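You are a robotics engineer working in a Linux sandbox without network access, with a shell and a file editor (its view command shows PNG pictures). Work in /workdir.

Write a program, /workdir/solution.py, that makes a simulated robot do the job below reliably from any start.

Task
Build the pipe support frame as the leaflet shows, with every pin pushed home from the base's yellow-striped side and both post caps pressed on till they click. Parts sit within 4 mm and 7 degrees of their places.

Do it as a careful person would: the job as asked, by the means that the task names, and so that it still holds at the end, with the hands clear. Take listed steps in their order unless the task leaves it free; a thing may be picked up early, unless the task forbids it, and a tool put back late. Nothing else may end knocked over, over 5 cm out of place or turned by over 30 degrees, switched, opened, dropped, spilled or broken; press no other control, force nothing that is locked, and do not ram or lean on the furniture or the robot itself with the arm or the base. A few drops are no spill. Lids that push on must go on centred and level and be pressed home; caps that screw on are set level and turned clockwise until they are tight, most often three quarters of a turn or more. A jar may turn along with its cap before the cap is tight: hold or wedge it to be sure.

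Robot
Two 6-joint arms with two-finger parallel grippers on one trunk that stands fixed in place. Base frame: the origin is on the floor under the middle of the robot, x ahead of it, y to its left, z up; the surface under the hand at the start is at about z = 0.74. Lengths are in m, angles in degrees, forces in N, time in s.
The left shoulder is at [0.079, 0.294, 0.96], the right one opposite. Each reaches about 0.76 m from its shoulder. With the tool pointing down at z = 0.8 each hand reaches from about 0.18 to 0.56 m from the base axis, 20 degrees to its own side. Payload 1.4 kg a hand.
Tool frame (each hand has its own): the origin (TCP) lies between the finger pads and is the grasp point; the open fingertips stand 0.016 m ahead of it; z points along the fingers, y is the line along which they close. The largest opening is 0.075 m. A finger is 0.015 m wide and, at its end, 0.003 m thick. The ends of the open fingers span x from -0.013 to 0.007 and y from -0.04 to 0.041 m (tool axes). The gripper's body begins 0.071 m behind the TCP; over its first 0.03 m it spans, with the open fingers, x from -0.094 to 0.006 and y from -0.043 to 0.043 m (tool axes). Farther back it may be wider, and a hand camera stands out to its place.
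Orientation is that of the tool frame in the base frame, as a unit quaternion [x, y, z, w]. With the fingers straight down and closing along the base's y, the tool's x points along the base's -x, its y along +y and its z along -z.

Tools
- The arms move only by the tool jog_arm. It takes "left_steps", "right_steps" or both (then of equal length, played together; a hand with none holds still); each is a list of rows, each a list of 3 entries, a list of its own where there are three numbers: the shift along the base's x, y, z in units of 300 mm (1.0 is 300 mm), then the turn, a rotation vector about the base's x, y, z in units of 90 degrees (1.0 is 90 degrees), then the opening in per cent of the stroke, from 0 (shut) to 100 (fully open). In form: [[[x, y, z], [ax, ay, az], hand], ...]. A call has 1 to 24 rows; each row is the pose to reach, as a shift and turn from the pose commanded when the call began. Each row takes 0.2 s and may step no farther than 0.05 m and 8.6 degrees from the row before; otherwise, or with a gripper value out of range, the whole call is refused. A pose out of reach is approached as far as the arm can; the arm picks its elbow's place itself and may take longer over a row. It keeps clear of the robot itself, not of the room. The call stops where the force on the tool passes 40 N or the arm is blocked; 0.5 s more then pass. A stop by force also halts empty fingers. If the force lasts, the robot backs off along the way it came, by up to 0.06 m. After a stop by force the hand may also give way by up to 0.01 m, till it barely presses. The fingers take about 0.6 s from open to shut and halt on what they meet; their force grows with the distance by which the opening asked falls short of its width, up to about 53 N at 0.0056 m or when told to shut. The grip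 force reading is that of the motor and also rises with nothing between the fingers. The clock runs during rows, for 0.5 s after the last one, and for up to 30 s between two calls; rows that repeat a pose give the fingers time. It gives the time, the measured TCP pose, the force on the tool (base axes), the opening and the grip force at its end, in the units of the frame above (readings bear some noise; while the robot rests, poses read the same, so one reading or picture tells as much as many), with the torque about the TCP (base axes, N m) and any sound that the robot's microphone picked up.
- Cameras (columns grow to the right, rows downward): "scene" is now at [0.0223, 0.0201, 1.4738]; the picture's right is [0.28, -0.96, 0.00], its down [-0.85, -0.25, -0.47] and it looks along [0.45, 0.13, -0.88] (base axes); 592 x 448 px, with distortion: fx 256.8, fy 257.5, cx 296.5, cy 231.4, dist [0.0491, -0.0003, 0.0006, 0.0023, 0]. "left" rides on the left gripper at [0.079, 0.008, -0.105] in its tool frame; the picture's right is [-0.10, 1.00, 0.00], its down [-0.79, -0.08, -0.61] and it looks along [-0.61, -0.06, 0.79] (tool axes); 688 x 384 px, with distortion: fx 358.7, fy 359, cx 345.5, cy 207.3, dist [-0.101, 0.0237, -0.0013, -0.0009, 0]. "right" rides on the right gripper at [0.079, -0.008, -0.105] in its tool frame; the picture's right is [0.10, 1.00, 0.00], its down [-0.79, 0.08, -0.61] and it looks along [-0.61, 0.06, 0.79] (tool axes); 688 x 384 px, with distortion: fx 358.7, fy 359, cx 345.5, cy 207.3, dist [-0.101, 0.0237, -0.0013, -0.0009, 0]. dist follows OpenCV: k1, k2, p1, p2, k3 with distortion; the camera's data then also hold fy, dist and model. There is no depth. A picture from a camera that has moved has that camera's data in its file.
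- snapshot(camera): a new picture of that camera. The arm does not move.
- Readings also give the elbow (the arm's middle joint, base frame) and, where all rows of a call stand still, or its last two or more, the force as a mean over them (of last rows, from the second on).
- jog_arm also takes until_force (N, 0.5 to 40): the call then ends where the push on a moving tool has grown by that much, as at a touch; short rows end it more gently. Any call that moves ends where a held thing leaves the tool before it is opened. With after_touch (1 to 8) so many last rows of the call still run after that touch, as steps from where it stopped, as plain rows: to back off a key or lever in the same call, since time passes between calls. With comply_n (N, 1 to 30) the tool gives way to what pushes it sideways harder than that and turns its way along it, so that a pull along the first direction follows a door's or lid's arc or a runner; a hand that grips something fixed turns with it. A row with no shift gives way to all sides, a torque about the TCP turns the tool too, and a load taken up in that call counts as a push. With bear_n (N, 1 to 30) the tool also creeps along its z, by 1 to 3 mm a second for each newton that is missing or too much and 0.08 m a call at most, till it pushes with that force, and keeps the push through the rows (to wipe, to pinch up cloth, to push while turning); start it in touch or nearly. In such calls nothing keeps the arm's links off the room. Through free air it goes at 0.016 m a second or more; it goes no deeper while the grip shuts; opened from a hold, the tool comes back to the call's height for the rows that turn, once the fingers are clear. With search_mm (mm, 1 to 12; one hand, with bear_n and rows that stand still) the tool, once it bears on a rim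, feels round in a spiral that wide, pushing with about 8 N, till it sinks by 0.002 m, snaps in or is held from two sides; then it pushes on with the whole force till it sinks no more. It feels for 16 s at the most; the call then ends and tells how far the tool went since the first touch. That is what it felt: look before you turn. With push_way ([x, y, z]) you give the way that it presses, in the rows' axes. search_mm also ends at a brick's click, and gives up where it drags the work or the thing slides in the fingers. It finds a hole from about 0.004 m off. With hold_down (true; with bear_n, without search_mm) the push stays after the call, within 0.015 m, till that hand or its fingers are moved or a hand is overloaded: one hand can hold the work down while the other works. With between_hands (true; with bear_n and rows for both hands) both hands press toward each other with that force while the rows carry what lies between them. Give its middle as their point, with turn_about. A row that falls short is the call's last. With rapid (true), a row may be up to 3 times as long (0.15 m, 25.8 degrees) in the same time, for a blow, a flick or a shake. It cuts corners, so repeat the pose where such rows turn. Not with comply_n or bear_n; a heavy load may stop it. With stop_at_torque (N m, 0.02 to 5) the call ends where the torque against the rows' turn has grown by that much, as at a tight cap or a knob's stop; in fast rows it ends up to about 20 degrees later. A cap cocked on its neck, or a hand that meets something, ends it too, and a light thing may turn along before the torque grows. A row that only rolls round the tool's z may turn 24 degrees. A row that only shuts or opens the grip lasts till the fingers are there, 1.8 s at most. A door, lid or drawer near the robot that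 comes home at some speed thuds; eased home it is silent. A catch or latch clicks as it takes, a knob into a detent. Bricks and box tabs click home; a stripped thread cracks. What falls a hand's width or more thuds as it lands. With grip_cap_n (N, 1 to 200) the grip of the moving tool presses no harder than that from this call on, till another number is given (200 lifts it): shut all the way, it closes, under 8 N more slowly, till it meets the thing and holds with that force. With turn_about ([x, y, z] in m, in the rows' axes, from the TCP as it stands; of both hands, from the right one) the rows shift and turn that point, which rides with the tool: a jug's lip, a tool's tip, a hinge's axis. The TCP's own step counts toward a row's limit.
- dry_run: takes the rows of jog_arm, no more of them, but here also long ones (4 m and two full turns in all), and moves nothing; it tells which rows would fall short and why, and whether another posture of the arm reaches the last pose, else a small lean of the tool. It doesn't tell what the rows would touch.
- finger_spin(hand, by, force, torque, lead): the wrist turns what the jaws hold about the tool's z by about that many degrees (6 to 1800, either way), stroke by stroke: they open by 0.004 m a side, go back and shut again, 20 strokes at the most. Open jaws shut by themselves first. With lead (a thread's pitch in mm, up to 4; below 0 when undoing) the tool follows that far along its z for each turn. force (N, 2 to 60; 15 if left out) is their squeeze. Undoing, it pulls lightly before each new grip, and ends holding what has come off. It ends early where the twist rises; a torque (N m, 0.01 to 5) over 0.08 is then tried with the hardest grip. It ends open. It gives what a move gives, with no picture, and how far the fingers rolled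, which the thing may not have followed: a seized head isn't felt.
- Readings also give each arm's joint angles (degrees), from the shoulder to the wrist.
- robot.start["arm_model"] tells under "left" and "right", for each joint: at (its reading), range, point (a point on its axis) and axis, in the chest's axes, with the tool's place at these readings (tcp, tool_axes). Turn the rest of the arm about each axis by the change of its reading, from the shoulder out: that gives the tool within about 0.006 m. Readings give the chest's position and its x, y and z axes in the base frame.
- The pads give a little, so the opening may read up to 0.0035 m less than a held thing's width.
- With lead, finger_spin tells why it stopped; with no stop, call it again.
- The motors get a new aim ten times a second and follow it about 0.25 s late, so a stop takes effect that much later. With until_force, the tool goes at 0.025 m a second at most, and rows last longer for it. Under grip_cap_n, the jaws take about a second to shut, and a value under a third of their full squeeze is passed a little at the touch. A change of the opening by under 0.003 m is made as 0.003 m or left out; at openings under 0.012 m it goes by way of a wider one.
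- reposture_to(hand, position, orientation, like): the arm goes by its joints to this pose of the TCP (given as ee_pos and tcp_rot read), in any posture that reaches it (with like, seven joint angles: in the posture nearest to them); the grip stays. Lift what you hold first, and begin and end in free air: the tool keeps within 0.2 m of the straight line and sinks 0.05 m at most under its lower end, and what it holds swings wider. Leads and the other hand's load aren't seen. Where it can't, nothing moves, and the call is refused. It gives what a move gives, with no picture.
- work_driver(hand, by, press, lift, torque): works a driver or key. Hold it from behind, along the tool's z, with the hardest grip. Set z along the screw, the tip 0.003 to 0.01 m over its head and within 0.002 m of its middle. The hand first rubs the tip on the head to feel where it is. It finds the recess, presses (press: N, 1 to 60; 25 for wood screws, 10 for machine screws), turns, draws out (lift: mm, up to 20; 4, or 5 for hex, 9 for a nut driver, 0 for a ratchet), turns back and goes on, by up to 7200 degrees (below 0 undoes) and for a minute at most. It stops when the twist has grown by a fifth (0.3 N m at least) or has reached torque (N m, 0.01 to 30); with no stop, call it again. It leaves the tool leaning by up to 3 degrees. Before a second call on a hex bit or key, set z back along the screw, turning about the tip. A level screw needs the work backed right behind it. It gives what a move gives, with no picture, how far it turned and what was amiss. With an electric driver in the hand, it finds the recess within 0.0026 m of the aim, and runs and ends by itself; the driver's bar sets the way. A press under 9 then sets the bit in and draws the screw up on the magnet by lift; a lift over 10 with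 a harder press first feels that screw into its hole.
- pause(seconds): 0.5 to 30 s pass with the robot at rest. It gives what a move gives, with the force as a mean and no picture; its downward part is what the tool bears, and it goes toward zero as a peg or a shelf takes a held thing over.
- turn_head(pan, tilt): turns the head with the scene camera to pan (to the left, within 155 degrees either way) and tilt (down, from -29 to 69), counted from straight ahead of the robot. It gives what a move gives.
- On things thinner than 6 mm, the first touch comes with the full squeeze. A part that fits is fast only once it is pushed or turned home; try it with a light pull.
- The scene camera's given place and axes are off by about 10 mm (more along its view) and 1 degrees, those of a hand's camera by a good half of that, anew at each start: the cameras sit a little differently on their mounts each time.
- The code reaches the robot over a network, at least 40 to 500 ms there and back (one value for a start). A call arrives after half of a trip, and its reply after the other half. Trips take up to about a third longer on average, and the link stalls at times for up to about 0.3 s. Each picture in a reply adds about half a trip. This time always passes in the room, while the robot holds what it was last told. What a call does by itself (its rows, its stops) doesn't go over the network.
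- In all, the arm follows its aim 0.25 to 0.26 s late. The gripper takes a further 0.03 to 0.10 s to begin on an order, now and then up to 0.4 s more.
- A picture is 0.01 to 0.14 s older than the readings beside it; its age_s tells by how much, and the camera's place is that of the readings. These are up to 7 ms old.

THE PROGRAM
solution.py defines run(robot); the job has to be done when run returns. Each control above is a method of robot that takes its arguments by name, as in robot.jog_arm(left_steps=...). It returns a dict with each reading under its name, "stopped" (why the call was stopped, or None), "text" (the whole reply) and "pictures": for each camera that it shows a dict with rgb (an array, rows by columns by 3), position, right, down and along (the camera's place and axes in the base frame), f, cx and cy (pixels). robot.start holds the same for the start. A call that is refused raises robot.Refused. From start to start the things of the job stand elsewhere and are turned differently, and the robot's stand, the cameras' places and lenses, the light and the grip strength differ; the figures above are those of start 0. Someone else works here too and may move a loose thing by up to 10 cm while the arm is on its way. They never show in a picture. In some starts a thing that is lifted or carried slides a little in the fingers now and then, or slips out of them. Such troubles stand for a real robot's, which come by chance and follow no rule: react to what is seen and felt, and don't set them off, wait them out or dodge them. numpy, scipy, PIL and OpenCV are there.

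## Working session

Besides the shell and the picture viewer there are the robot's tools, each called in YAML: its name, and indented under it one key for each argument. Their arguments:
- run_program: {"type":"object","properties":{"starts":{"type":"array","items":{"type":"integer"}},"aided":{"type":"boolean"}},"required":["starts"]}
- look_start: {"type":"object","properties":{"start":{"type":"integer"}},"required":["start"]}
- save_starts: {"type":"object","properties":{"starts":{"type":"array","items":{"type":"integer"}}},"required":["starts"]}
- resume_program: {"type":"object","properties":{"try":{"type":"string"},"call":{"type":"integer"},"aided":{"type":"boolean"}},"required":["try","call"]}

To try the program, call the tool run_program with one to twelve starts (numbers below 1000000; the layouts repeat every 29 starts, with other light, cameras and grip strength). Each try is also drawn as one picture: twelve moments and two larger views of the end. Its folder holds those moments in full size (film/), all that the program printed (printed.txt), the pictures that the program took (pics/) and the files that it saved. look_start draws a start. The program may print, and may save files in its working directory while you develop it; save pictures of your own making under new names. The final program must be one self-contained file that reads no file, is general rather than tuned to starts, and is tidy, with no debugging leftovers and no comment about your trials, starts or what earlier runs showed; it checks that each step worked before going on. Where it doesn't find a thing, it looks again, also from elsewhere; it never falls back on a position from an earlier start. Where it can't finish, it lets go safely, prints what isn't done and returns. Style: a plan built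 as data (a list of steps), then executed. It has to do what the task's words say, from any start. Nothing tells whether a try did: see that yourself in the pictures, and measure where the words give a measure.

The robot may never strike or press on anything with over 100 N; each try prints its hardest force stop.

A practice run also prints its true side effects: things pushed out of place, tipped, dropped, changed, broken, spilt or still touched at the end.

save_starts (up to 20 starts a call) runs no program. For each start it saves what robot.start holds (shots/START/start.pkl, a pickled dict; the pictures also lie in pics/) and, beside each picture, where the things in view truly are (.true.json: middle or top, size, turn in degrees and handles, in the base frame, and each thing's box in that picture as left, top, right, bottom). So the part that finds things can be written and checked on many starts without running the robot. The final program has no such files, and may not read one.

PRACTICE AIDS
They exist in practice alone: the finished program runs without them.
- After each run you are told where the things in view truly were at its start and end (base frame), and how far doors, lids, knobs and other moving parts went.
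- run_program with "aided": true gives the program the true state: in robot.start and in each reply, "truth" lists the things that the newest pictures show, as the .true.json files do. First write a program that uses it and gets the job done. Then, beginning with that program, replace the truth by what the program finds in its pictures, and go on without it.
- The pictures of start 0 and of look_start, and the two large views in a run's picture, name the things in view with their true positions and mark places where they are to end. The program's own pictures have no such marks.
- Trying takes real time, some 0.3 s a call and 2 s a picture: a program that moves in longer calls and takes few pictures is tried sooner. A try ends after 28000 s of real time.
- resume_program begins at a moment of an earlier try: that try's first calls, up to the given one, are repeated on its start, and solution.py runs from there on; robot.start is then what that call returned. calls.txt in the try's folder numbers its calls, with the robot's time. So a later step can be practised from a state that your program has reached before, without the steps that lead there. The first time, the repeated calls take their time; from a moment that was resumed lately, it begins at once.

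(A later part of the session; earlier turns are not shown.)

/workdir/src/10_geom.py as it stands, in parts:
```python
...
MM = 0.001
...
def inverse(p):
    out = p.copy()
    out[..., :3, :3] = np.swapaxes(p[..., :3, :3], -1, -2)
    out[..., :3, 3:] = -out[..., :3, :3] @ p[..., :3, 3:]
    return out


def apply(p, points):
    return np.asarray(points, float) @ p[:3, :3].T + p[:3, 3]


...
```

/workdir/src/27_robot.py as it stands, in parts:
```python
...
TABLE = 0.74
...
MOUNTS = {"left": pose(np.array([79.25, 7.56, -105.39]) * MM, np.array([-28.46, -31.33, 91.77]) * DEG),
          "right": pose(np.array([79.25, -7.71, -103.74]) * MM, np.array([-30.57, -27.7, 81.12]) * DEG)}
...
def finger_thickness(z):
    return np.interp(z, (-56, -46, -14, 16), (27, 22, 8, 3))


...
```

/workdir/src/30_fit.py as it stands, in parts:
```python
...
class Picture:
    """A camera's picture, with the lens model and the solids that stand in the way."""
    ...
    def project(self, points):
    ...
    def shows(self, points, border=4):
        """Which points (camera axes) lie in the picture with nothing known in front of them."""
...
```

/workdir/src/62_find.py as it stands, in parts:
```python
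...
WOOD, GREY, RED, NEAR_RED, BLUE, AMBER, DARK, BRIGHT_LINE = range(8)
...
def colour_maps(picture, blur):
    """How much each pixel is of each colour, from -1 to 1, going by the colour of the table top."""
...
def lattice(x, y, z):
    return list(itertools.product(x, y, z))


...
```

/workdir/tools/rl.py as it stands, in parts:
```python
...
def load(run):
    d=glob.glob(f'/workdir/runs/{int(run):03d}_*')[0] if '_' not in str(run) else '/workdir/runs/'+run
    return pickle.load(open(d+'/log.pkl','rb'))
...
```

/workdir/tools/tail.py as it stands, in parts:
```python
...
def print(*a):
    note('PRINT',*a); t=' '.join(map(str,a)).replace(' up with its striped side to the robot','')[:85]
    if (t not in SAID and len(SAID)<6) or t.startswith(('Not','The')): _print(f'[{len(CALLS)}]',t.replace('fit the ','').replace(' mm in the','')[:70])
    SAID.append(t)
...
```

```bash
cd /workdir; ls runs/024_start251/pics | head; cut -c1-170 runs/024_start251/notes.txt | head -60
```

```text
000_left.json
000_left.png
000_right.json
000_right.png
000_scene.json
000_scene.png
008_scene.json
008_scene.png
011_scene.json
011_scene.png
[6]   search 6 rack new FOUND c1 [0.4, 0.332, 0.74] y0 t0 n852 sup 0.77 sur 7 col 0.97 sh 1.00 ok | [0.4, 0.32, 0.74] y0 t0 n853 sup 0.77 sur 10 col 0.97 sh 1.00 ok
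[6]   search 6 pin new FOUND c0 [0.396, 0.382, 0.763] y-0 t0 n226 sup 0.86 sur 0 col 1.00 sh 1.00 ok | [0.396, 0.33, 0.763] y-0 t0 n214 sup 0.83 sur 1 col 1.00 sh 1.00 ok
[6]   search 6 pin new FOUND c0 [0.396, 0.33, 0.763] y-0 t0 n214 sup 0.83 sur 0 col 1.00 sh 1.00 ok | [0.396, 0.278, 0.763] y-0 t0 n213 sup 0.82 sur 1 col 1.00 sh 1.00 ok
[6]   search 6 pin new FOUND c0 [0.395, 0.278, 0.763] y-0 t0 n213 sup 0.82 sur 1 col 1.00 sh 1.00 ok
[6]   search 6 leaflet new none [0.536, 0.496, 0.74] y-9 t20 n223 sup 0.47 sur 12 col 0.25 sh 0.99 no | [0.256, 0.304, 0.74] y-3 t20 n240 sup 0.37 sur 9 col 0.31 sh 0.99 
[6]   search 6 base new none [0.368, 0.208, 0.74] y-165 t0 n385 sup 0.26 sur 12 col 0.21 sh 1.00 no | [0.368, 0.216, 0.74] y-160 t0 n385 sup 0.25 sur 12 col 0.20 sh 1.00 
[6]   search 6 post new none [0.366, 0.383, 0.754] y-96 t75 n311 sup 0.52 sur 12 col 0.62 sh 0.44 no | [0.345, 0.191, 0.806] y-96 t105 n278 sup 0.59 sur 12 col 0.10 sh 0.
[6]   search 6 bar new FOUND c0 [0.264, 0.232, 0.74] y92 t0 n400 sup 0.75 sur 5 col 0.66 sh 1.00 ok | [0.26, 0.236, 0.74] y88 t0 n400 sup 0.75 sur 7 col 0.66 sh 1.00 ok
[6]   search 6 bar new none [0.508, 0.408, 0.74] y92 t0 n453 sup 0.20 sur 4 col 0.35 sh 1.00 no | [0.452, 0.477, 0.76] y52 t90 n239 sup 0.15 sur 5 col 0.40 sh 0.94 no
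[6]   search 6 cap new none [0.368, 0.208, 0.74] y15 t0 n141 sup 0.94 sur 8 col 0.07 sh 1.00 no | [0.18, 0.4, 0.74] y0 t0 n31 sup 0.83 sur 4 col 0.60 sh 0.00 no
[6] PRINT find the parts: a rack isn't to be seen
[8]   search 8 leaflet new FOUND c1 [0.504, 0.496, 0.74] y0 t20 n240 sup 0.49 sur 4 col 0.31 sh 1.00 ok | [0.52, 0.488, 0.74] y-6 t20 n240 sup 0.51 sur 10 col 0.25 sh 1.0
[8]   search 8 base new none [0.336, 0.28, 0.74] y90 t0 n426 sup 0.23 sur 8 col 0.15 sh 0.67 no | [0.472, 0.496, 0.74] y105 t0 n419 sup 0.23 sur 15 col 0.32 sh 0.46 no
[8]   search 8 post new none [0.354, 0.373, 0.754] y-104 t75 n336 sup 0.53 sur 10 col 0.12 sh 0.55 no | [0.396, 0.388, 0.755] y-112 t90 n149 sup 0.44 sur 7 col 0.61 sh 0.
[8]   search 8 bar new none [0.442, 0.475, 0.76] y40 t90 n251 sup 0.18 sur 7 col 0.75 sh 0.49 no | [0.448, 0.444, 0.74] y36 t0 n222 sup 0.18 sur 2 col 0.71 sh 0.51 no
[8]   search 8 cap new none [0.18, 0.46, 0.74] y0 t0 n27 sup 0.92 sur 6 col 0.43 sh 0.00 no | [0.18, 0.42, 0.74] y0 t0 n26 sup 0.92 sur 6 col 0.41 sh 0.00 no
[8] PRINT find the parts: a rack isn't to be seen
[10]   search 10 base new none [0.504, 0.424, 0.74] y80 t0 n465 sup 0.09 sur 11 col 0.56 sh 0.49 no | [0.52, 0.432, 0.74] y80 t0 n345 sup 0.07 sur 2 col 0.57 sh 0.33 no
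[10]   search 10 post new none [0.432, 0.407, 0.806] y48 t105 n336 sup 0.31 sur 7 col -0.37 sh 0.85 no | [0.282, 0.359, 0.755] y8 t90 n399 sup 0.23 sur 22 col -0.19 sh 0.
[10]   search 10 bar new none [0.435, 0.484, 0.76] y60 t90 n234 sup 0.17 sur 3 col 0.60 sh 0.53 no | [0.452, 0.444, 0.74] y36 t0 n160 sup 0.14 sur 4 col 0.67 sh 0.49 no
[10]   search 10 cap new none [0.34, 0.385, 0.758] y15 t90 n99 sup 0.63 sur 23 col -0.03 sh 0.75 no | [0.442, 0.378, 0.758] y120 t90 n102 sup 0.22 sur 4 col 0.24 sh 0.75 
[10] PRINT find the parts: a rack isn't to be seen
[12]   search 12 base new none [0.48, 0.504, 0.74] y105 t0 n464 sup 0.22 sur 11 col 0.39 sh 0.50 no | [0.488, 0.416, 0.74] y95 t0 n475 sup 0.12 sur 3 col 0.48 sh 0.50 no
[12]   search 12 post new none [0.362, 0.377, 0.754] y-104 t75 n336 sup 0.51 sur 10 col 0.06 sh 0.55 no | [0.328, 0.209, 0.755] y-120 t90 n114 sup 0.47 sur 7 col 0.15 sh 
[12]   search 12 bar new none [0.43, 0.382, 0.76] y112 t90 n340 sup 0.19 sur 1 col 0.34 sh 0.90 no | [0.423, 0.373, 0.76] y116 t90 n318 sup 0.18 sur 2 col 0.35 sh 0.88 no
[12]   search 12 cap new none [0.36, 0.392, 0.74] y30 t0 n89 sup 0.62 sur 12 col -0.09 sh 0.75 no | [0.364, 0.396, 0.763] y30 t180 n105 sup 0.45 sur 9 col -0.02 sh 0.75 n
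[12] PRINT find the parts: a rack isn't to be seen
[14]   search 14 base new none [0.336, 0.272, 0.74] y100 t0 n439 sup 0.28 sur 13 col 0.13 sh 0.67 no | [0.336, 0.28, 0.74] y90 t0 n436 sup 0.26 sur 9 col 0.14 sh 0.67 no
[14]   search 14 post new FOUND c0 [0.362, 0.377, 0.754] y-104 t75 n315 sup 0.54 sur 14 col 0.54 sh 0.41 ok | [0.396, 0.388, 0.755] y-112 t90 n171 sup 0.46 sur 8 col 0.53
[14]   search 14 bar new none [0.37, 0.235, 0.76] y40 t90 n228 sup 0.30 sur 3 col 0.40 sh 0.71 no | [0.444, 0.448, 0.74] y36 t0 n233 sup 0.19 sur 10 col 0.75 sh 0.45 no
[14]   search 14 cap new none [0.18, 0.428, 0.74] y0 t0 n24 sup 0.95 sur 8 col 0.54 sh 0.00 no | [0.18, 0.364, 0.763] y0 t180 n26 sup 0.96 sur 4 col 0.45 sh 0.00 no
[14] PRINT find the parts: a rack isn't to be seen
[14] PRINT Not done: find the parts; calibrate the arms; look at each part from close by; report; set the base up with its striped side to the robot; fit the left post; f
```

View /workdir/runs/024_start251/pics/008_scene.png

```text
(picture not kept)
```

```bash
cd /workdir && cat > /tmp/cm.py <<'EOF'
import sys
from rl import *
L=load(sys.argv[1])['calls']
pics=[r['pictures']['scene'] for n,k,r in L if n=='snapshot' and k['camera']=='scene']
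p=Picture(pics[int(sys.argv[2])],None)
m=colour_maps(p,0.7)
red, green, blue = np.moveaxis(np.log(p.smooth + 8), 2, 0)
print('r-b along row 300/200:',(red-blue)[320,20:470:30].round(2),(red-blue)[200,20:440:30].round(2))
print('r-g',(red-green)[320,20:470:30].round(2),(red-green)[200,20:440:30].round(2))
np.set_printoptions(precision=2)
print((red-blue)[328,20:470:30],(red-blue)[200,20:440:30],(red-green)[328,20:470:30],(red-green)[200,20:440:30],sep='\n')
tan = (red - blue > 0.3) & (np.abs(red - green - 0.27) < 0.23) & (green > 3.9)
ims=[tan*2.-1,m[WOOD],m[GREY],m[RED]]
im=np.vstack([np.hstack(ims[:2]),np.hstack(ims[2:])])
cv2.imwrite('view/a.png',cv2.resize(((im+1)*127).astype(np.uint8),None,fx=.8,fy=.8))
EOF
tools/py /tmp/cm.py 024_start251 0
```

```text
r-b along row 300/200: [0.3 0.3 0.3 0.3 0.3 0.3 0.2 0.2 0.2 0.2 0.2 0.3 0.2 0.3 0.3] [-0.   0.3  0.2  0.1  0.1  0.1  0.2  0.2  0.2  0.2  0.1  0.1  0.1 -0.3]
r-g [0.1 0.  0.  0.  0.  0.1 0.  0.  0.  0.  0.  0.  0.  0.1 0.1] [-0.1  0.   0.  -0.  -0.  -0.   0.   0.  -0.   0.  -0.  -0.  -0.  -0.2]
[0.26 0.28 0.26 0.26 0.25 0.2  0.23 0.18 0.23 0.21 0.21 0.24 0.18 0.25 0.3 ]
[-0.03  0.29  0.23  0.13  0.14  0.12  0.15  0.17  0.15  0.18  0.12  0.11  0.1  -0.29]
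[0.04 0.04 0.03 0.03 0.02 0.02 0.02 0.   0.01 0.01 0.01 0.02 0.01 0.03 0.04]
[-0.06  0.04  0.03 -0.   -0.   -0.01  0.    0.01 -0.01  0.01 -0.   -0.01 -0.02 -0.18]
```

View /workdir/view/a.png

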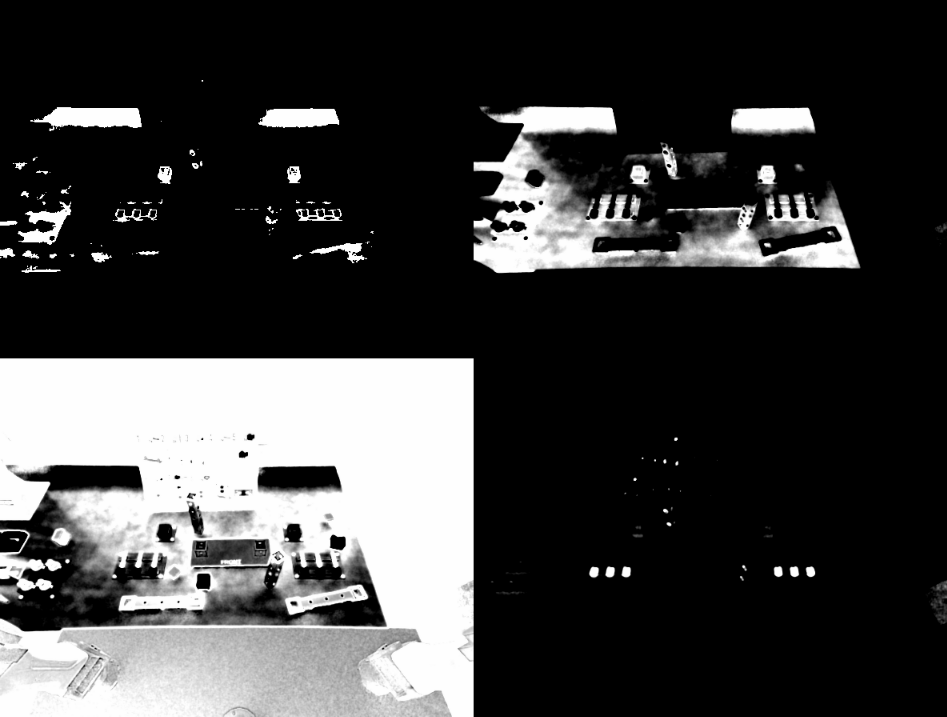

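```bash
cd /workdir && ls shots | sort -n | tr '\n' ' '; ls shots/3 shots/3/pics; cat tools/sv.py | head -40; sed -n 1,60p src/30_fit.py
```

```text
0 1 2 3 4 5 6 7 8 9 10 11 12 13 14 15 16 17 18 19 20 21 22 23 24 25 26 27 28 shots/3:
pics
start.pkl

shots/3/pics:
000_left.json
000_left.png
000_left.true.json
000_right.json
000_right.png
000_right.true.json
000_scene.json
000_scene.png
000_scene.true.json
# offline test of the scene survey on logged runs: sv.py RUN [verbose kinds]
from rl import *
import time
KIND={'frame base':'base','frame post':'post','frame crossbar':'bar','frame pin':'pin','pipe cradle':'cradle','post cap':'cap'}
MID={'pin':0,'base':.0285,'post':.095,'bar':.015,'cradle':.015,'cap':.0115}
class Fake:
    def __init__(s,r): s.start=r; s.r=r
    def turn_head(s,**k): pass
    def snapshot(s,camera): return s.r
def report(bench,T):
    out=[]; T=[t for t in T if t['name'] in KIND]; used=set()
    D=[min((t['centre']-apply(bench.place(th),EZ*MID[th.kind]) for t in T if KIND[t['name']]==th.kind),key=np.linalg.norm,default=np.zeros(3)) for th in bench.things if th.kind in MID]; off=np.median(D,axis=0)
    for th in bench.things:
        if th.kind in MID:
            P=bench.place(th); c=apply(P,EZ*MID[th.kind])+off; C=[(np.linalg.norm(t['centre']-c),i) for i,t in enumerate(T) if KIND[t['name']]==th.kind]
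            d,i=min(C,default=(9,0))
            if d>.03: out.append(f'FALSE {th.kind} {c.round(2).tolist()}'); continue
            used.add(i); per={'base':360,'post':90,'bar':180,'cradle':180,'cap':90,'pin':360}[th.kind]
            dy=wrap(heading(P)-90*(th.kind=='pin')-T[i]['yaw'],per); tilt=np.degrees(np.arccos(P[2,0 if th.kind=='pin' else 2].clip(-1,1)))
            if d>.012 or abs(dy)>6 or abs(tilt-T[i]['tilt'])>6: out.append(f'{th.kind} d{d/MM:.0f} y{dy:.0f} t{tilt:.0f}/{T[i]["tilt"]}')
    out+=[f'MISS {KIND[t["name"]]} {np.round(t["centre"],2).tolist()}' for i,t in enumerate(T) if i not in used]
    out+=[f'{k}:{len(bench.of_kind(k))}' for k in('rack','holder','leaflet') if len(bench.of_kind(k))!=COUNTS[k]]
    R=[bench.place(t)[:2,3] for t in bench.of_kind('rack')]
    for h in bench.of_kind('holder'):
        p=bench.place(h)[:2,3]
        if min(np.linalg.norm(np.abs(p-r)-[.13,.066]) for r in R)>.012: out.append(f'FALSE holder {p.round(2).tolist()}')
    return out
def scene(run,verbose=(),k=-1):
    L=load(run); S=[r for n,kw,r in L['calls'][:30] if n=='snapshot' and kw['camera']=='scene']; r=S[k]
    F=Fake(r); i=[c[2] is r for c in L['calls']].index(True); F.start=[c[2] for c in L['calls'][:i] if 'left_ee_pos' in c[2]][-1]; bench=Bench(F); sv=Surveyor(bench)
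    for a in bench.arms: a.parking=a.tool
    sv.note=lambda th,lie,place,f,score,share: th.kind in verbose and print('  ',th.kind,place[:3,3].round(3).tolist(),round(heading(place)),round(np.degrees(np.arccos(place[2,2]))),f'n{f.points} sup {f.support:.2f} sur {f.surprise:.1f} col {score:.2f} share {share:.2f}')
    t0=time.time()
    try: sv.first_look()
    except Setback as e: print(e)
    print(run,f'{time.time()-t0:.0f}s',report(bench,r['truth']))
    p=bench.lenses['scene']; p.blockers=[]; eye=bench.eye(p).mean
    return bench,draw(p,[(t.shape,inverse(eye)@bench.place(t)) for t in bench.things],scale=3,flip=False,pad=8)
if __name__=='__main__':
    for run in sys.argv[1].split(','):

# ---------------------------------------------------------------- fitting shapes to pictures

class Picture:
    """A camera's picture, with the lens model and the solids that stand in the way."""

    def __init__(self, data, arm=None):
        self.arm = arm
        self.rgb = np.ascontiguousarray(data["rgb"])
        self.smooth = cv2.GaussianBlur(self.rgb.astype(np.float32), (0, 0), 0.6)
        self.size = np.array(self.rgb.shape[1::-1])
        self.focal = np.array([data["f"], data.get("fy", data["f"])])
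        self.centre = np.array([data["cx"], data["cy"]]) - 0.5
        self.dist = np.array(data.get("dist", np.zeros(5)), float)
        axes = np.column_stack([data["right"], data["down"], data["along"]])
        self.given = pose(data["position"], Rotation.from_matrix(axes).as_matrix())
        self.blockers = []

    def project(self, points):
        depth = np.maximum(points[..., 2], 1e-3)
        x, y = points[..., 0] / depth, points[..., 1] / depth
        k1, k2, p1, p2, k3 = self.dist
        r2 = np.minimum(x * x + y * y, 4.0)
        radial = 1 + r2 * (k1 + r2 * (k2 + r2 * k3))
        return np.stack([x * radial + 2 * p1 * x * y + p2 * (r2 + 2 * x * x),
                         y * radial + 2 * p2 * x * y + p1 * (r2 + 2 * y * y)], axis=-1) * self.focal + self.centre

    def rays(self, pixels):
        matrix = np.array([[self.focal[0], 0, self.centre[0]], [0, self.focal[1], self.centre[1]], [0, 0, 1]])
        flat = cv2.undistortPoints(np.asarray(pixels, float).reshape(-1, 1, 2), matrix, self.dist)[:, 0]
        return np.column_stack([flat, np.ones(len(flat))])

    def shows(self, points, border=4):
        """Which points (camera axes) lie in the picture with nothing known in front of them."""
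        pixels = self.project(points)
        keep = (points[:, 2] > 0.02) & (pixels > border).all(1) & (pixels < self.size - 1 - border).all(1)
        for place, solids, margin in self.blockers:
            back = inverse(place)
            local = apply(back, points)
            for solid in solids:
                keep[keep] = ~solid.hides(back[:3, 3], local[keep], margin)
        return keep

    def sample(self, pixels, image=None):
        image = self.smooth if image is None else image
        pixels = pixels.astype(np.float32)
        return cv2.remap(image, pixels[..., 0], pixels[..., 1], cv2.INTER_LINEAR, borderMode=cv2.BORDER_REPLICATE)


class Outline:
    """The edges of a shape as they would show in a picture with the shape at `place` (camera axes)."""

    def __init__(self, picture, shape, place):
        at, tangent, out, cue, trust, edge = shape.seen_from(inverse(place)[:3, 3])
        keep = picture.shows(apply(place, at))
        self.share = keep.mean() if len(keep) else 0.0
        self.picture, self.place = picture, place
        self.at, self.cue, self.trust, self.edge = at[keep], cue[keep], trust[keep], edge[keep]
        self.pixels = self.pixels_at(place)
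        along = unit(picture.project(apply(place, self.at + 1e-4 * tangent[keep])) - self.pixels)
```

save_starts:
  starts: [1000,1001,1002,1003,1004,1005,1006,1007,1008,1009,1010,1011,1012,1013,1014,1015,1016,1017,1018,1019]

```text
shots/1000: start.pkl, pics/000_scene.true.json, pics/000_right.true.json, pics/000_left.true.json
shots/1001: start.pkl, pics/000_scene.true.json, pics/000_right.true.json, pics/000_left.true.json
shots/1002: start.pkl, pics/000_scene.true.json, pics/000_right.true.json, pics/000_left.true.json
shots/1003: start.pkl, pics/000_scene.true.json, pics/000_right.true.json, pics/000_left.true.json
shots/1004: start.pkl, pics/000_scene.true.json, pics/000_right.true.json, pics/000_left.true.json
shots/1005: start.pkl, pics/000_scene.true.json, pics/000_right.true.json, pics/000_left.true.json
shots/1006: start.pkl, pics/000_scene.true.json, pics/000_right.true.json, pics/000_left.true.json
shots/1007: start.pkl, pics/000_scene.true.json, pics/000_right.true.json, pics/000_left.true.json
shots/1008: start.pkl, pics/000_scene.true.json, pics/000_right.true.json, pics/000_left.true.json
shots/1009: start.pkl, pics/000_scene.true.json, pics/000_right.true.json, pics/000_left.true.json
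shots/1010: start.pkl, pics/000_scene.true.json, pics/000_right.true.json, pics/000_left.true.json
shots/1011: start.pkl, pics/000_scene.true.json, pics/000_right.true.json, pics/000_left.true.json
shots/1012: start.pkl, pics/000_scene.true.json, pics/000_right.true.json, pics/000_left.true.json
shots/1013: start.pkl, pics/000_scene.true.json, pics/000_right.true.json, pics/000_left.true.json
shots/1014: start.pkl, pics/000_scene.true.json, pics/000_right.true.json, pics/000_left.true.json
shots/1015: start.pkl, pics/000_scene.true.json, pics/000_right.true.json, pics/000_left.true.json
shots/1016: start.pkl, pics/000_scene.true.json, pics/000_right.true.json, pics/000_left.true.json
shots/1017: start.pkl, pics/000_scene.true.json, pics/000_right.true.json, pics/000_left.true.json
shots/1018: start.pkl, pics/000_scene.true.json, pics/000_right.true.json, pics/000_left.true.json
shots/1019: start.pkl, pics/000_scene.true.json, pics/000_right.true.json, pics/000_left.true.json
```

save_starts:
  starts: [1020,1021,1022,1023,1024,1025,1026,1027,1028,1029,1030,1031,1032,1033,1034,1035,1036,1037,1038,1039]

```text
shots/1020: start.pkl, pics/000_scene.true.json, pics/000_right.true.json, pics/000_left.true.json
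shots/1021: start.pkl, pics/000_scene.true.json, pics/000_right.true.json, pics/000_left.true.json
shots/1022: start.pkl, pics/000_scene.true.json, pics/000_right.true.json, pics/000_left.true.json
shots/1023: start.pkl, pics/000_scene.true.json, pics/000_right.true.json, pics/000_left.true.json
shots/1024: start.pkl, pics/000_scene.true.json, pics/000_right.true.json, pics/000_left.true.json
shots/1025: start.pkl, pics/000_scene.true.json, pics/000_right.true.json, pics/000_left.true.json
shots/1026: start.pkl, pics/000_scene.true.json, pics/000_right.true.json, pics/000_left.true.json
shots/1027: start.pkl, pics/000_scene.true.json, pics/000_right.true.json, pics/000_left.true.json
shots/1028: start.pkl, pics/000_scene.true.json, pics/000_right.true.json, pics/000_left.true.json
shots/1029: start.pkl, pics/000_scene.true.json, pics/000_right.true.json, pics/000_left.true.json
shots/1030: start.pkl, pics/000_scene.true.json, pics/000_right.true.json, pics/000_left.true.json
shots/1031: start.pkl, pics/000_scene.true.json, pics/000_right.true.json, pics/000_left.true.json
shots/1032: start.pkl, pics/000_scene.true.json, pics/000_right.true.json, pics/000_left.true.json
shots/1033: start.pkl, pics/000_scene.true.json, pics/000_right.true.json, pics/000_left.true.json
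shots/1034: start.pkl, pics/000_scene.true.json, pics/000_right.true.json, pics/000_left.true.json
shots/1035: start.pkl, pics/000_scene.true.json, pics/000_right.true.json, pics/000_left.true.json
shots/1036: start.pkl, pics/000_scene.true.json, pics/000_right.true.json, pics/000_left.true.json
shots/1037: start.pkl, pics/000_scene.true.json, pics/000_right.true.json, pics/000_left.true.json
shots/1038: start.pkl, pics/000_scene.true.json, pics/000_right.true.json, pics/000_left.true.json
shots/1039: start.pkl, pics/000_scene.true.json, pics/000_right.true.json, pics/000_left.true.json
```

save_starts:
  starts: [1040,1041,1042,1043,1044,1045,1046,1047,1048,1049,1050,1051,1052,1053,1054,1055,1056,1057,1058,251]

```text
shots/1040: start.pkl, pics/000_scene.true.json, pics/000_right.true.json, pics/000_left.true.json
shots/1041: start.pkl, pics/000_scene.true.json, pics/000_right.true.json, pics/000_left.true.json
shots/1042: start.pkl, pics/000_scene.true.json, pics/000_right.true.json, pics/000_left.true.json
shots/1043: start.pkl, pics/000_scene.true.json, pics/000_right.true.json, pics/000_left.true.json
shots/1044: start.pkl, pics/000_scene.true.json, pics/000_right.true.json, pics/000_left.true.json
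shots/1045: start.pkl, pics/000_scene.true.json, pics/000_right.true.json, pics/000_left.true.json
shots/1046: start.pkl, pics/000_scene.true.json, pics/000_right.true.json, pics/000_left.true.json
shots/1047: start.pkl, pics/000_scene.true.json, pics/000_right.true.json, pics/000_left.true.json
shots/1048: start.pkl, pics/000_scene.true.json, pics/000_right.true.json, pics/000_left.true.json
shots/1049: start.pkl, pics/000_scene.true.json, pics/000_right.true.json, pics/000_left.true.json
shots/1050: start.pkl, pics/000_scene.true.json, pics/000_right.true.json, pics/000_left.true.json
shots/1051: start.pkl, pics/000_scene.true.json, pics/000_right.true.json, pics/000_left.true.json
shots/1052: start.pkl, pics/000_scene.true.json, pics/000_right.true.json, pics/000_left.true.json
shots/1053: start.pkl, pics/000_scene.true.json, pics/000_right.true.json, pics/000_left.true.json
shots/1054: start.pkl, pics/000_scene.true.json, pics/000_right.true.json, pics/000_left.true.json
shots/1055: start.pkl, pics/000_scene.true.json, pics/000_right.true.json, pics/000_left.true.json
shots/1056: start.pkl, pics/000_scene.true.json, pics/000_right.true.json, pics/000_left.true.json
shots/1057: start.pkl, pics/000_scene.true.json, pics/000_right.true.json, pics/000_left.true.json
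shots/1058: start.pkl, pics/000_scene.true.json, pics/000_right.true.json, pics/000_left.true.json
shots/251: start.pkl, pics/000_scene.true.json, pics/000_right.true.json, pics/000_left.true.json
```

```bash
cd /workdir && cat > /tmp/mont.py <<'EOF'
import cv2,numpy as np,sys
ids=[251]+list(range(1000,1047))
ims=[]
for i in ids:
    im=cv2.imread(f'shots/{i}/pics/000_scene.png'); im=cv2.resize(im[60:400],None,fx=.29,fy=.29,interpolation=cv2.INTER_AREA); cv2.putText(im,str(i),(2,12),0,.4,(0,0,255),1); ims.append(im)
cv2.imwrite('view/a.png',np.vstack([np.hstack(ims[r*6:r*6+6]) for r in range(8)]))
EOF
tools/py /tmp/mont.py
```

```text
(no output)
```

View /workdir/view/a.png

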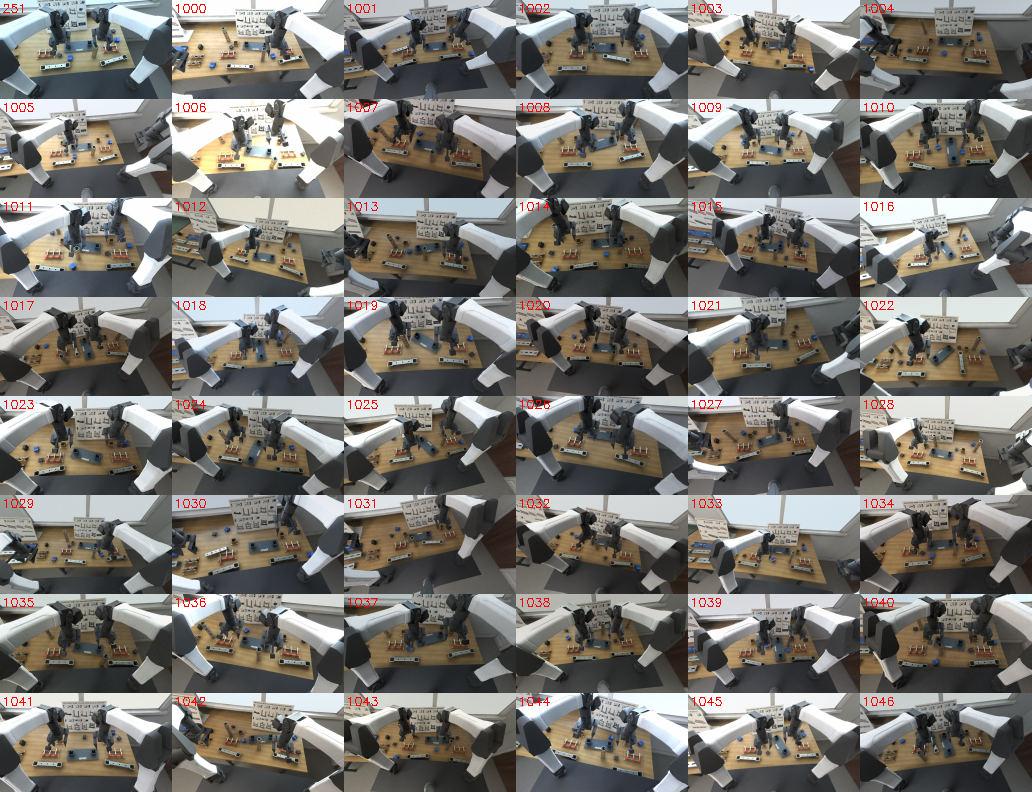

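```bash
cd /workdir && cat > /tmp/st.py <<'EOF'
from rl import *
import json,os
np.set_printoptions(precision=2)
rows=[]
for i in sorted(map(int,os.listdir('shots'))):
    S=pickle.load(open(f'shots/{i}/start.pkl','rb')); row=[i]
    for cam in ('scene','left','right'):
        p=Picture(S['pictures'][cam]); T=json.load(open(f'shots/{i}/pics/000_{cam}.true.json'))
        T=T if isinstance(T,list) else T.get('things',T)
        g=np.array([(x,y,TABLE) for x in np.arange(.24,.6,.01) for y in np.arange(-.35,.45,.01)])
        loc=apply(inverse(p.given),g); px=p.project(loc); ok=p.shows(loc); c=p.smooth[px[ok,1].astype(int),px[ok,0].astype(int)]
        l=np.log(c+8); rb=l[:,0]-l[:,2]; rg=l[:,0]-l[:,1]
        h,e=np.histogram(rb,np.arange(-.5,1.4,.05)); 
        w=rb>np.percentile(rb,55)
        row+= [np.percentile(rb,75),np.median(rg[w]),np.median(c[w,1]),(c.max(1)>250).mean()]
    rows.append(row)
R=np.array(rows)
for k,cam in enumerate(('scene','left','right')):
    for j,n in enumerate(('r-b','r-g','green','sat')):
        v=R[:,1+4*k+j]; o=np.argsort(v); print(cam,n,'med %.2f'%np.median(v),'low',[(int(R[i,0]),round(v[i],2)) for i in o[:4]],'high',[(int(R[i,0]),round(v[i],2)) for i in o[-4:]])
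ims=[]
for i in (1006,251):
    a=[cv2.imread(f'shots/{i}/pics/000_{c}.png') for c in('scene','left','right')]
    ims.append(np.hstack([cv2.resize(x,(int(x.shape[1]*300/x.shape[0]),300),interpolation=cv2.INTER_AREA) for x in a]))
w=min(x.shape[1] for x in ims); cv2.imwrite('view/a.png',np.vstack([x[:,:w] for x in ims]))
EOF
tools/py /tmp/st.py 2>&1 | sed 's/np.float64//g'
```

```text
scene r-b med 0.50 low [(251, (0.21)), (1052, (0.33)), (1016, (0.35)), (23, (0.36))] high [(1047, (0.63)), (0, (0.63)), (1055, (0.65)), (1053, (0.7))]
scene r-g med 0.17 low [(251, (0.02)), (23, (0.1)), (1052, (0.1)), (16, (0.11))] high [(1034, (0.24)), (26, (0.24)), (18, (0.26)), (1053, (0.29))]
scene green med 108.52 low [(1057, (76.49)), (1007, (81.46)), (1013, (85.33)), (1043, (85.67))] high [(19, (164.34)), (1000, (165.78)), (1005, (167.98)), (1006, (220.34))]
scene sat med 0.00 low [(0, (0.0)), (2, (0.0)), (3, (0.0)), (4, (0.0))] high [(19, (0.02)), (1000, (0.02)), (1005, (0.05)), (1006, (0.5))]
left r-b med 0.54 low [(27, (0.29)), (20, (0.34)), (1058, (0.36)), (23, (0.36))] high [(24, (0.65)), (1022, (0.66)), (1054, (0.66)), (0, (0.7))]
left r-g med 0.19 low [(27, (0.05)), (20, (0.06)), (1041, (0.1)), (23, (0.11))] high [(1053, (0.25)), (24, (0.25)), (0, (0.25)), (1022, (0.26))]
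left green med 119.44 low [(21, (90.31)), (1022, (91.48)), (1027, (91.54)), (11, (91.65))] high [(1028, (154.09)), (23, (154.88)), (19, (157.68)), (7, (171.55))]
left sat med 0.00 low [(1, (0.0)), (2, (0.0)), (15, (0.0)), (14, (0.0))] high [(1001, (0.01)), (27, (0.01)), (1006, (0.03)), (7, (0.03))]
right r-b med 0.50 low [(1016, (0.27)), (1044, (0.31)), (1005, (0.35)), (1026, (0.36))] high [(1035, (0.68)), (1053, (0.69)), (1055, (0.7)), (21, (0.79))]
right r-g med 0.17 low [(1016, (0.07)), (1044, (0.08)), (23, (0.1)), (1026, (0.1))] high [(1055, (0.25)), (1010, (0.27)), (1035, (0.28)), (21, (0.35))]
right green med 123.79 low [(6, (94.07)), (1011, (94.25)), (1044, (98.02)), (1042, (101.73))] high [(1058, (152.68)), (1009, (154.97)), (23, (155.56)), (1045, (155.85))]
right sat med 0.00 low [(1, (0.0)), (2, (0.0)), (5, (0.0)), (4, (0.0))] high [(1000, (0.01)), (19, (0.01)), (1046, (0.01)), (1022, (0.02))]
```

View /workdir/view/a.png

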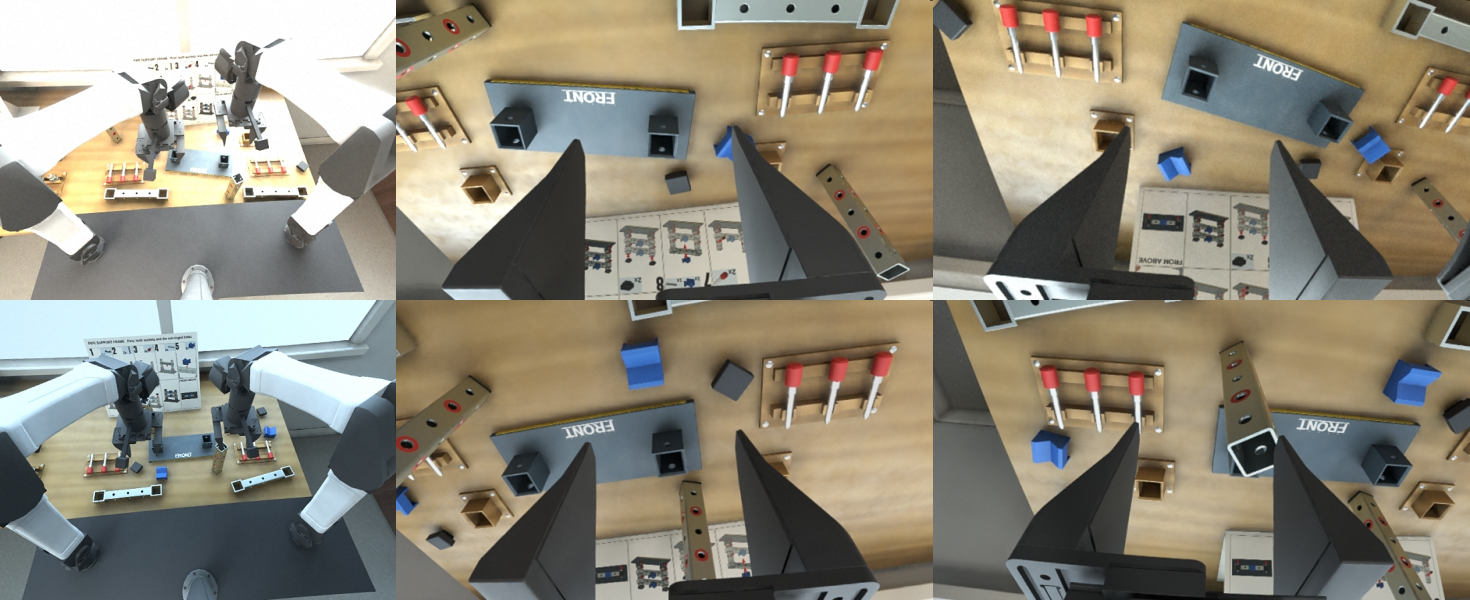

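```bash
cd /workdir && cat > /tmp/st2.py <<'EOF'
from rl import *
import json,os
np.set_printoptions(precision=2)
rows=[]
def chroma(p,loc):
    px=p.project(loc); ok=p.shows(loc); l=np.log(p.smooth[px[ok,1].astype(int),px[ok,0].astype(int)]+8); return l[:,0]-l[:,2],l[:,0]-l[:,1],l[:,1]
for i in sorted(map(int,os.listdir('shots'))):
    S=pickle.load(open(f'shots/{i}/start.pkl','rb')); row=[i]
    for cam in ('scene','left','right'):
        p=Picture(S['pictures'][cam])
        g=np.array([(x,y,TABLE) for x in np.arange(.24,.6,.01) for y in np.arange(-.35,.45,.01)])
        rb,rg,gr=chroma(p,apply(inverse(p.given),g)); w=rb>np.percentile(rb,55)
        if cam=='scene': loc=apply(inverse(p.given),np.array(lattice(np.arange(.06,.14,.01),np.arange(-.1,.1,.01),[.86])))
        else: loc=apply(inverse(MOUNTS[cam]),np.array([(7,s*(37.5+d*finger_thickness(z)),z) for s in(-1,1) for z in range(-45,-10,3) for d in (.3,.5,.7)])*MM)
        a,b,c=chroma(p,loc)
        row+= [np.median(rb[w]),np.median(a),np.median(rb[w])-np.median(a),np.median(rg[w]),np.median(b),np.median(rg[w])-np.median(b),np.exp(np.median(c))-8]
    rows.append(row)
R=np.array(rows)
for k,cam in enumerate(('scene','left','right')):
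    for j,n in enumerate(('wood rb','ref rb','diff','wood rg','ref rg','diff','ref green')):
        v=R[:,1+7*k+j]; o=np.argsort(v); print(cam,n,'med %.2f sd %.3f'%(np.median(v),v.std()),'low',[(int(R[i,0]),float(round(v[i],2))) for i in o[:3]],'high',[(int(R[i,0]),float(round(v[i],2))) for i in o[-3:]])
EOF
tools/py /tmp/st2.py 2>&1; cat tools/svonly.py; sed -n 1,200p tools/svlog.py | cut -c1-220
```

```text
scene wood rb med 0.50 sd 0.083 low [(251, 0.22), (1052, 0.34), (1016, 0.36)] high [(0, 0.65), (1055, 0.65), (1053, 0.7)]
scene ref rb med -0.07 sd 0.071 low [(251, -0.27), (1044, -0.21), (1011, -0.21)] high [(12, 0.05), (1055, 0.07), (1053, 0.14)]
scene diff med 0.57 sd 0.041 low [(1006, 0.47), (1005, 0.48), (1052, 0.48)] high [(25, 0.63), (13, 0.64), (1022, 0.64)]
scene wood rg med 0.17 sd 0.040 low [(251, 0.02), (23, 0.1), (1052, 0.1)] high [(26, 0.24), (18, 0.26), (1053, 0.29)]
scene ref rg med -0.04 sd 0.035 low [(251, -0.16), (13, -0.1), (1011, -0.1)] high [(26, 0.03), (18, 0.04), (1053, 0.08)]
scene diff med 0.21 sd 0.017 low [(1006, 0.14), (1000, 0.17), (1045, 0.18)] high [(1044, 0.23), (13, 0.24), (1022, 0.25)]
scene ref green med 60.76 sd 12.728 low [(22, 40.47), (1020, 42.82), (1057, 43.11)] high [(1011, 81.99), (1005, 86.33), (1006, 136.35)]
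left wood rb med 0.55 sd 0.082 low [(27, 0.3), (20, 0.34), (1041, 0.38)] high [(1022, 0.67), (1054, 0.67), (0, 0.71)]
left ref rb med 0.04 sd 0.097 low [(27, -0.17), (20, -0.15), (13, -0.14)] high [(1015, 0.26), (5, 0.35), (21, 0.38)]
left diff med 0.51 sd 0.084 low [(1041, 0.13), (21, 0.2), (5, 0.2)] high [(1021, 0.58), (13, 0.6), (1051, 0.61)]
left wood rg med 0.19 sd 0.041 low [(27, 0.05), (20, 0.06), (1041, 0.1)] high [(24, 0.25), (0, 0.25), (1022, 0.26)]
left ref rg med 0.01 sd 0.046 low [(27, -0.11), (20, -0.1), (13, -0.08)] high [(1015, 0.12), (5, 0.13), (21, 0.15)]
left diff med 0.17 sd 0.034 low [(1041, 0.04), (5, 0.06), (21, 0.06)] high [(1027, 0.21), (13, 0.21), (1051, 0.21)]
left ref green med 49.30 sd 16.408 low [(1010, 32.67), (1050, 35.57), (26, 35.91)] high [(16, 109.82), (1041, 119.12), (5, 141.93)]
right wood rb med 0.51 sd 0.083 low [(1016, 0.27), (1044, 0.31), (1005, 0.36)] high [(1053, 0.7), (1055, 0.71), (21, 0.8)]
right ref rb med 0.03 sd 0.092 low [(1044, -0.19), (1026, -0.11), (1058, -0.1)] high [(21, 0.31), (1050, 0.38), (1018, 0.4)]
right diff med 0.49 sd 0.076 low [(1050, 0.09), (1018, 0.11), (1037, 0.29)] high [(1057, 0.56), (4, 0.57), (1047, 0.57)]
right wood rg med 0.17 sd 0.041 low [(1016, 0.07), (1044, 0.08), (23, 0.1)] high [(1010, 0.27), (1035, 0.28), (21, 0.35)]
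right ref rg med 0.01 sd 0.046 low [(1044, -0.1), (1026, -0.07), (1016, -0.06)] high [(1050, 0.14), (1018, 0.16), (21, 0.18)]
right diff med 0.17 sd 0.031 low [(1018, 0.02), (1050, 0.04), (1037, 0.09)] high [(6, 0.2), (9, 0.21), (1047, 0.21)]
right ref green med 47.33 sd 15.106 low [(1044, 32.46), (6, 33.18), (1016, 37.54)] high [(1037, 90.38), (1018, 116.92), (1050, 120.83)]
_plan=make_plan
def make_plan(b,s): return _plan(b,s)[:3]+[Step('report',lambda:report(b.bench),()),Step('park',b.let_go,())]
# dev: trace of the survey; report against the truth when aided
_rate=Sighting.rate; RATED=[0,0]
def rate(self,thing,place):
    r=_rate(self,thing,place); RATED[:]=r; return r
Sighting.rate=rate
_fit=fit; LASTFIT=[None]
def fit(*a,**k):
    LASTFIT[0]=_fit(*a,**k); return LASTFIT[0]
_appraise=Surveyor.appraise; TRIED=[]
def appraise(self,s,thing,lie,place):
    r=_appraise(self,s,thing,lie,place); f=LASTFIT[0]
    TRIED.append((f.worth+.5*RATED[0]+.3*RATED[1],f'{xyz(place)} y{heading(place):.0f} t{np.degrees(np.arccos(place[2,2].clip(-1,1))):.0f} n{f.points} sup {f.support:.2f} sur {f.surprise:.0f} col {RATED[0]:.2f} sh {RATED
    return r
Surveyor.appraise=appraise
_search=Surveyor.search
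def search(self,s,thing):
    TRIED.clear(); old=thing in self.bench.things; r=_search(self,s,thing)
    if r or old or TRIED: note('  search',s.picture.call+1,thing.kind,'old' if old else 'new','FOUND c%d'%thing.credit if r else 'none',' | '.join(t for _,t in sorted(TRIED,reverse=True)[:2]))
    return r
Surveyor.search=search
_review=Surveyor.review
def review(self,s,thing):
    c=thing.credit; P=self.bench.place(thing); _review(self,s,thing)
    if thing.credit<c: note('  review',thing.kind,xyz(P),c,'->',thing.credit,np.round(_rate(s,thing,P),2))
Surveyor.review=review
traced(Surveyor,'peer_at',lambda s,sh,p:f'{[k for k,v in SHAPES.items() if v is sh][0]} {xyz(p)}')
def report(bench):
    T=[]
    for n,k,r in CALLS[::-1]:
        for t in r.get('truth',[]):
            if t['name'] in KIND and not any(u['name']==t['name'] and np.linalg.norm(np.subtract(u['centre'],t['centre']))<.015 for u in T): T.append(t)
    if not T: return
    out=[]; used=set(); mid=lambda th:apply(bench.place(th),EZ*MID[th.kind])
    off=np.median([min((t['centre']-mid(th) for t in T if KIND[t['name']]==th.kind),key=np.linalg.norm,default=np.zeros(3)) for th in bench.things if th.kind in MID],axis=0)
    for th in bench.things:
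        if th.kind in MID:
            P=bench.place(th); c=mid(th)+off; d,i=min([(np.linalg.norm(t['centre']-c),i) for i,t in enumerate(T) if KIND[t['name']]==th.kind],default=(9,0))
            if d>.03: out.append(f'FALSE {th.kind} {c.round(2).tolist()}'); continue
            used.add(i); per={'base':360,'post':90,'bar':180,'cradle':180,'cap':90,'pin':360}[th.kind]
            dy=wrap(heading(P)-90*(th.kind=='pin')-T[i]['yaw'],per); tilt=np.degrees(np.arccos(P[2,0 if th.kind=='pin' else 2].clip(-1,1)))
            if d>.006 or abs(dy)>4 or abs(tilt-T[i]['tilt'])>4: out.append(f'{th.kind} d{d/MM:.0f} y{dy:.0f} t{tilt:.0f}/{T[i]["tilt"]}')
    out+=[f'MISS {KIND[t["name"]]} {np.round(t["centre"],2).tolist()}' for i,t in enumerate(T) if i not in used]
    out+=[f'{k}:{len(bench.of_kind(k))}' for k in COUNTS if len(bench.of_kind(k))!=COUNTS[k]]+([f'unsure {u}'] if 0<len(u:=[t.kind for t in bench.things if t.credit<1])<6 else [])
    R=[bench.place(t)[:2,3] for t in bench.of_kind('rack')]
    out+=[f'FALSE holder {xyz(bench.place(h))}' for h in bench.of_kind('holder') if min(np.linalg.norm(np.abs(bench.place(h)[:2,3]-r)-[.13,.066]) for r in R)>.006]
    _print('survey',(off/MM).round(0),sum(n=='snapshot' for n,_,_ in CALLS),'pics','; '.join(out)); note('survey',out)
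```

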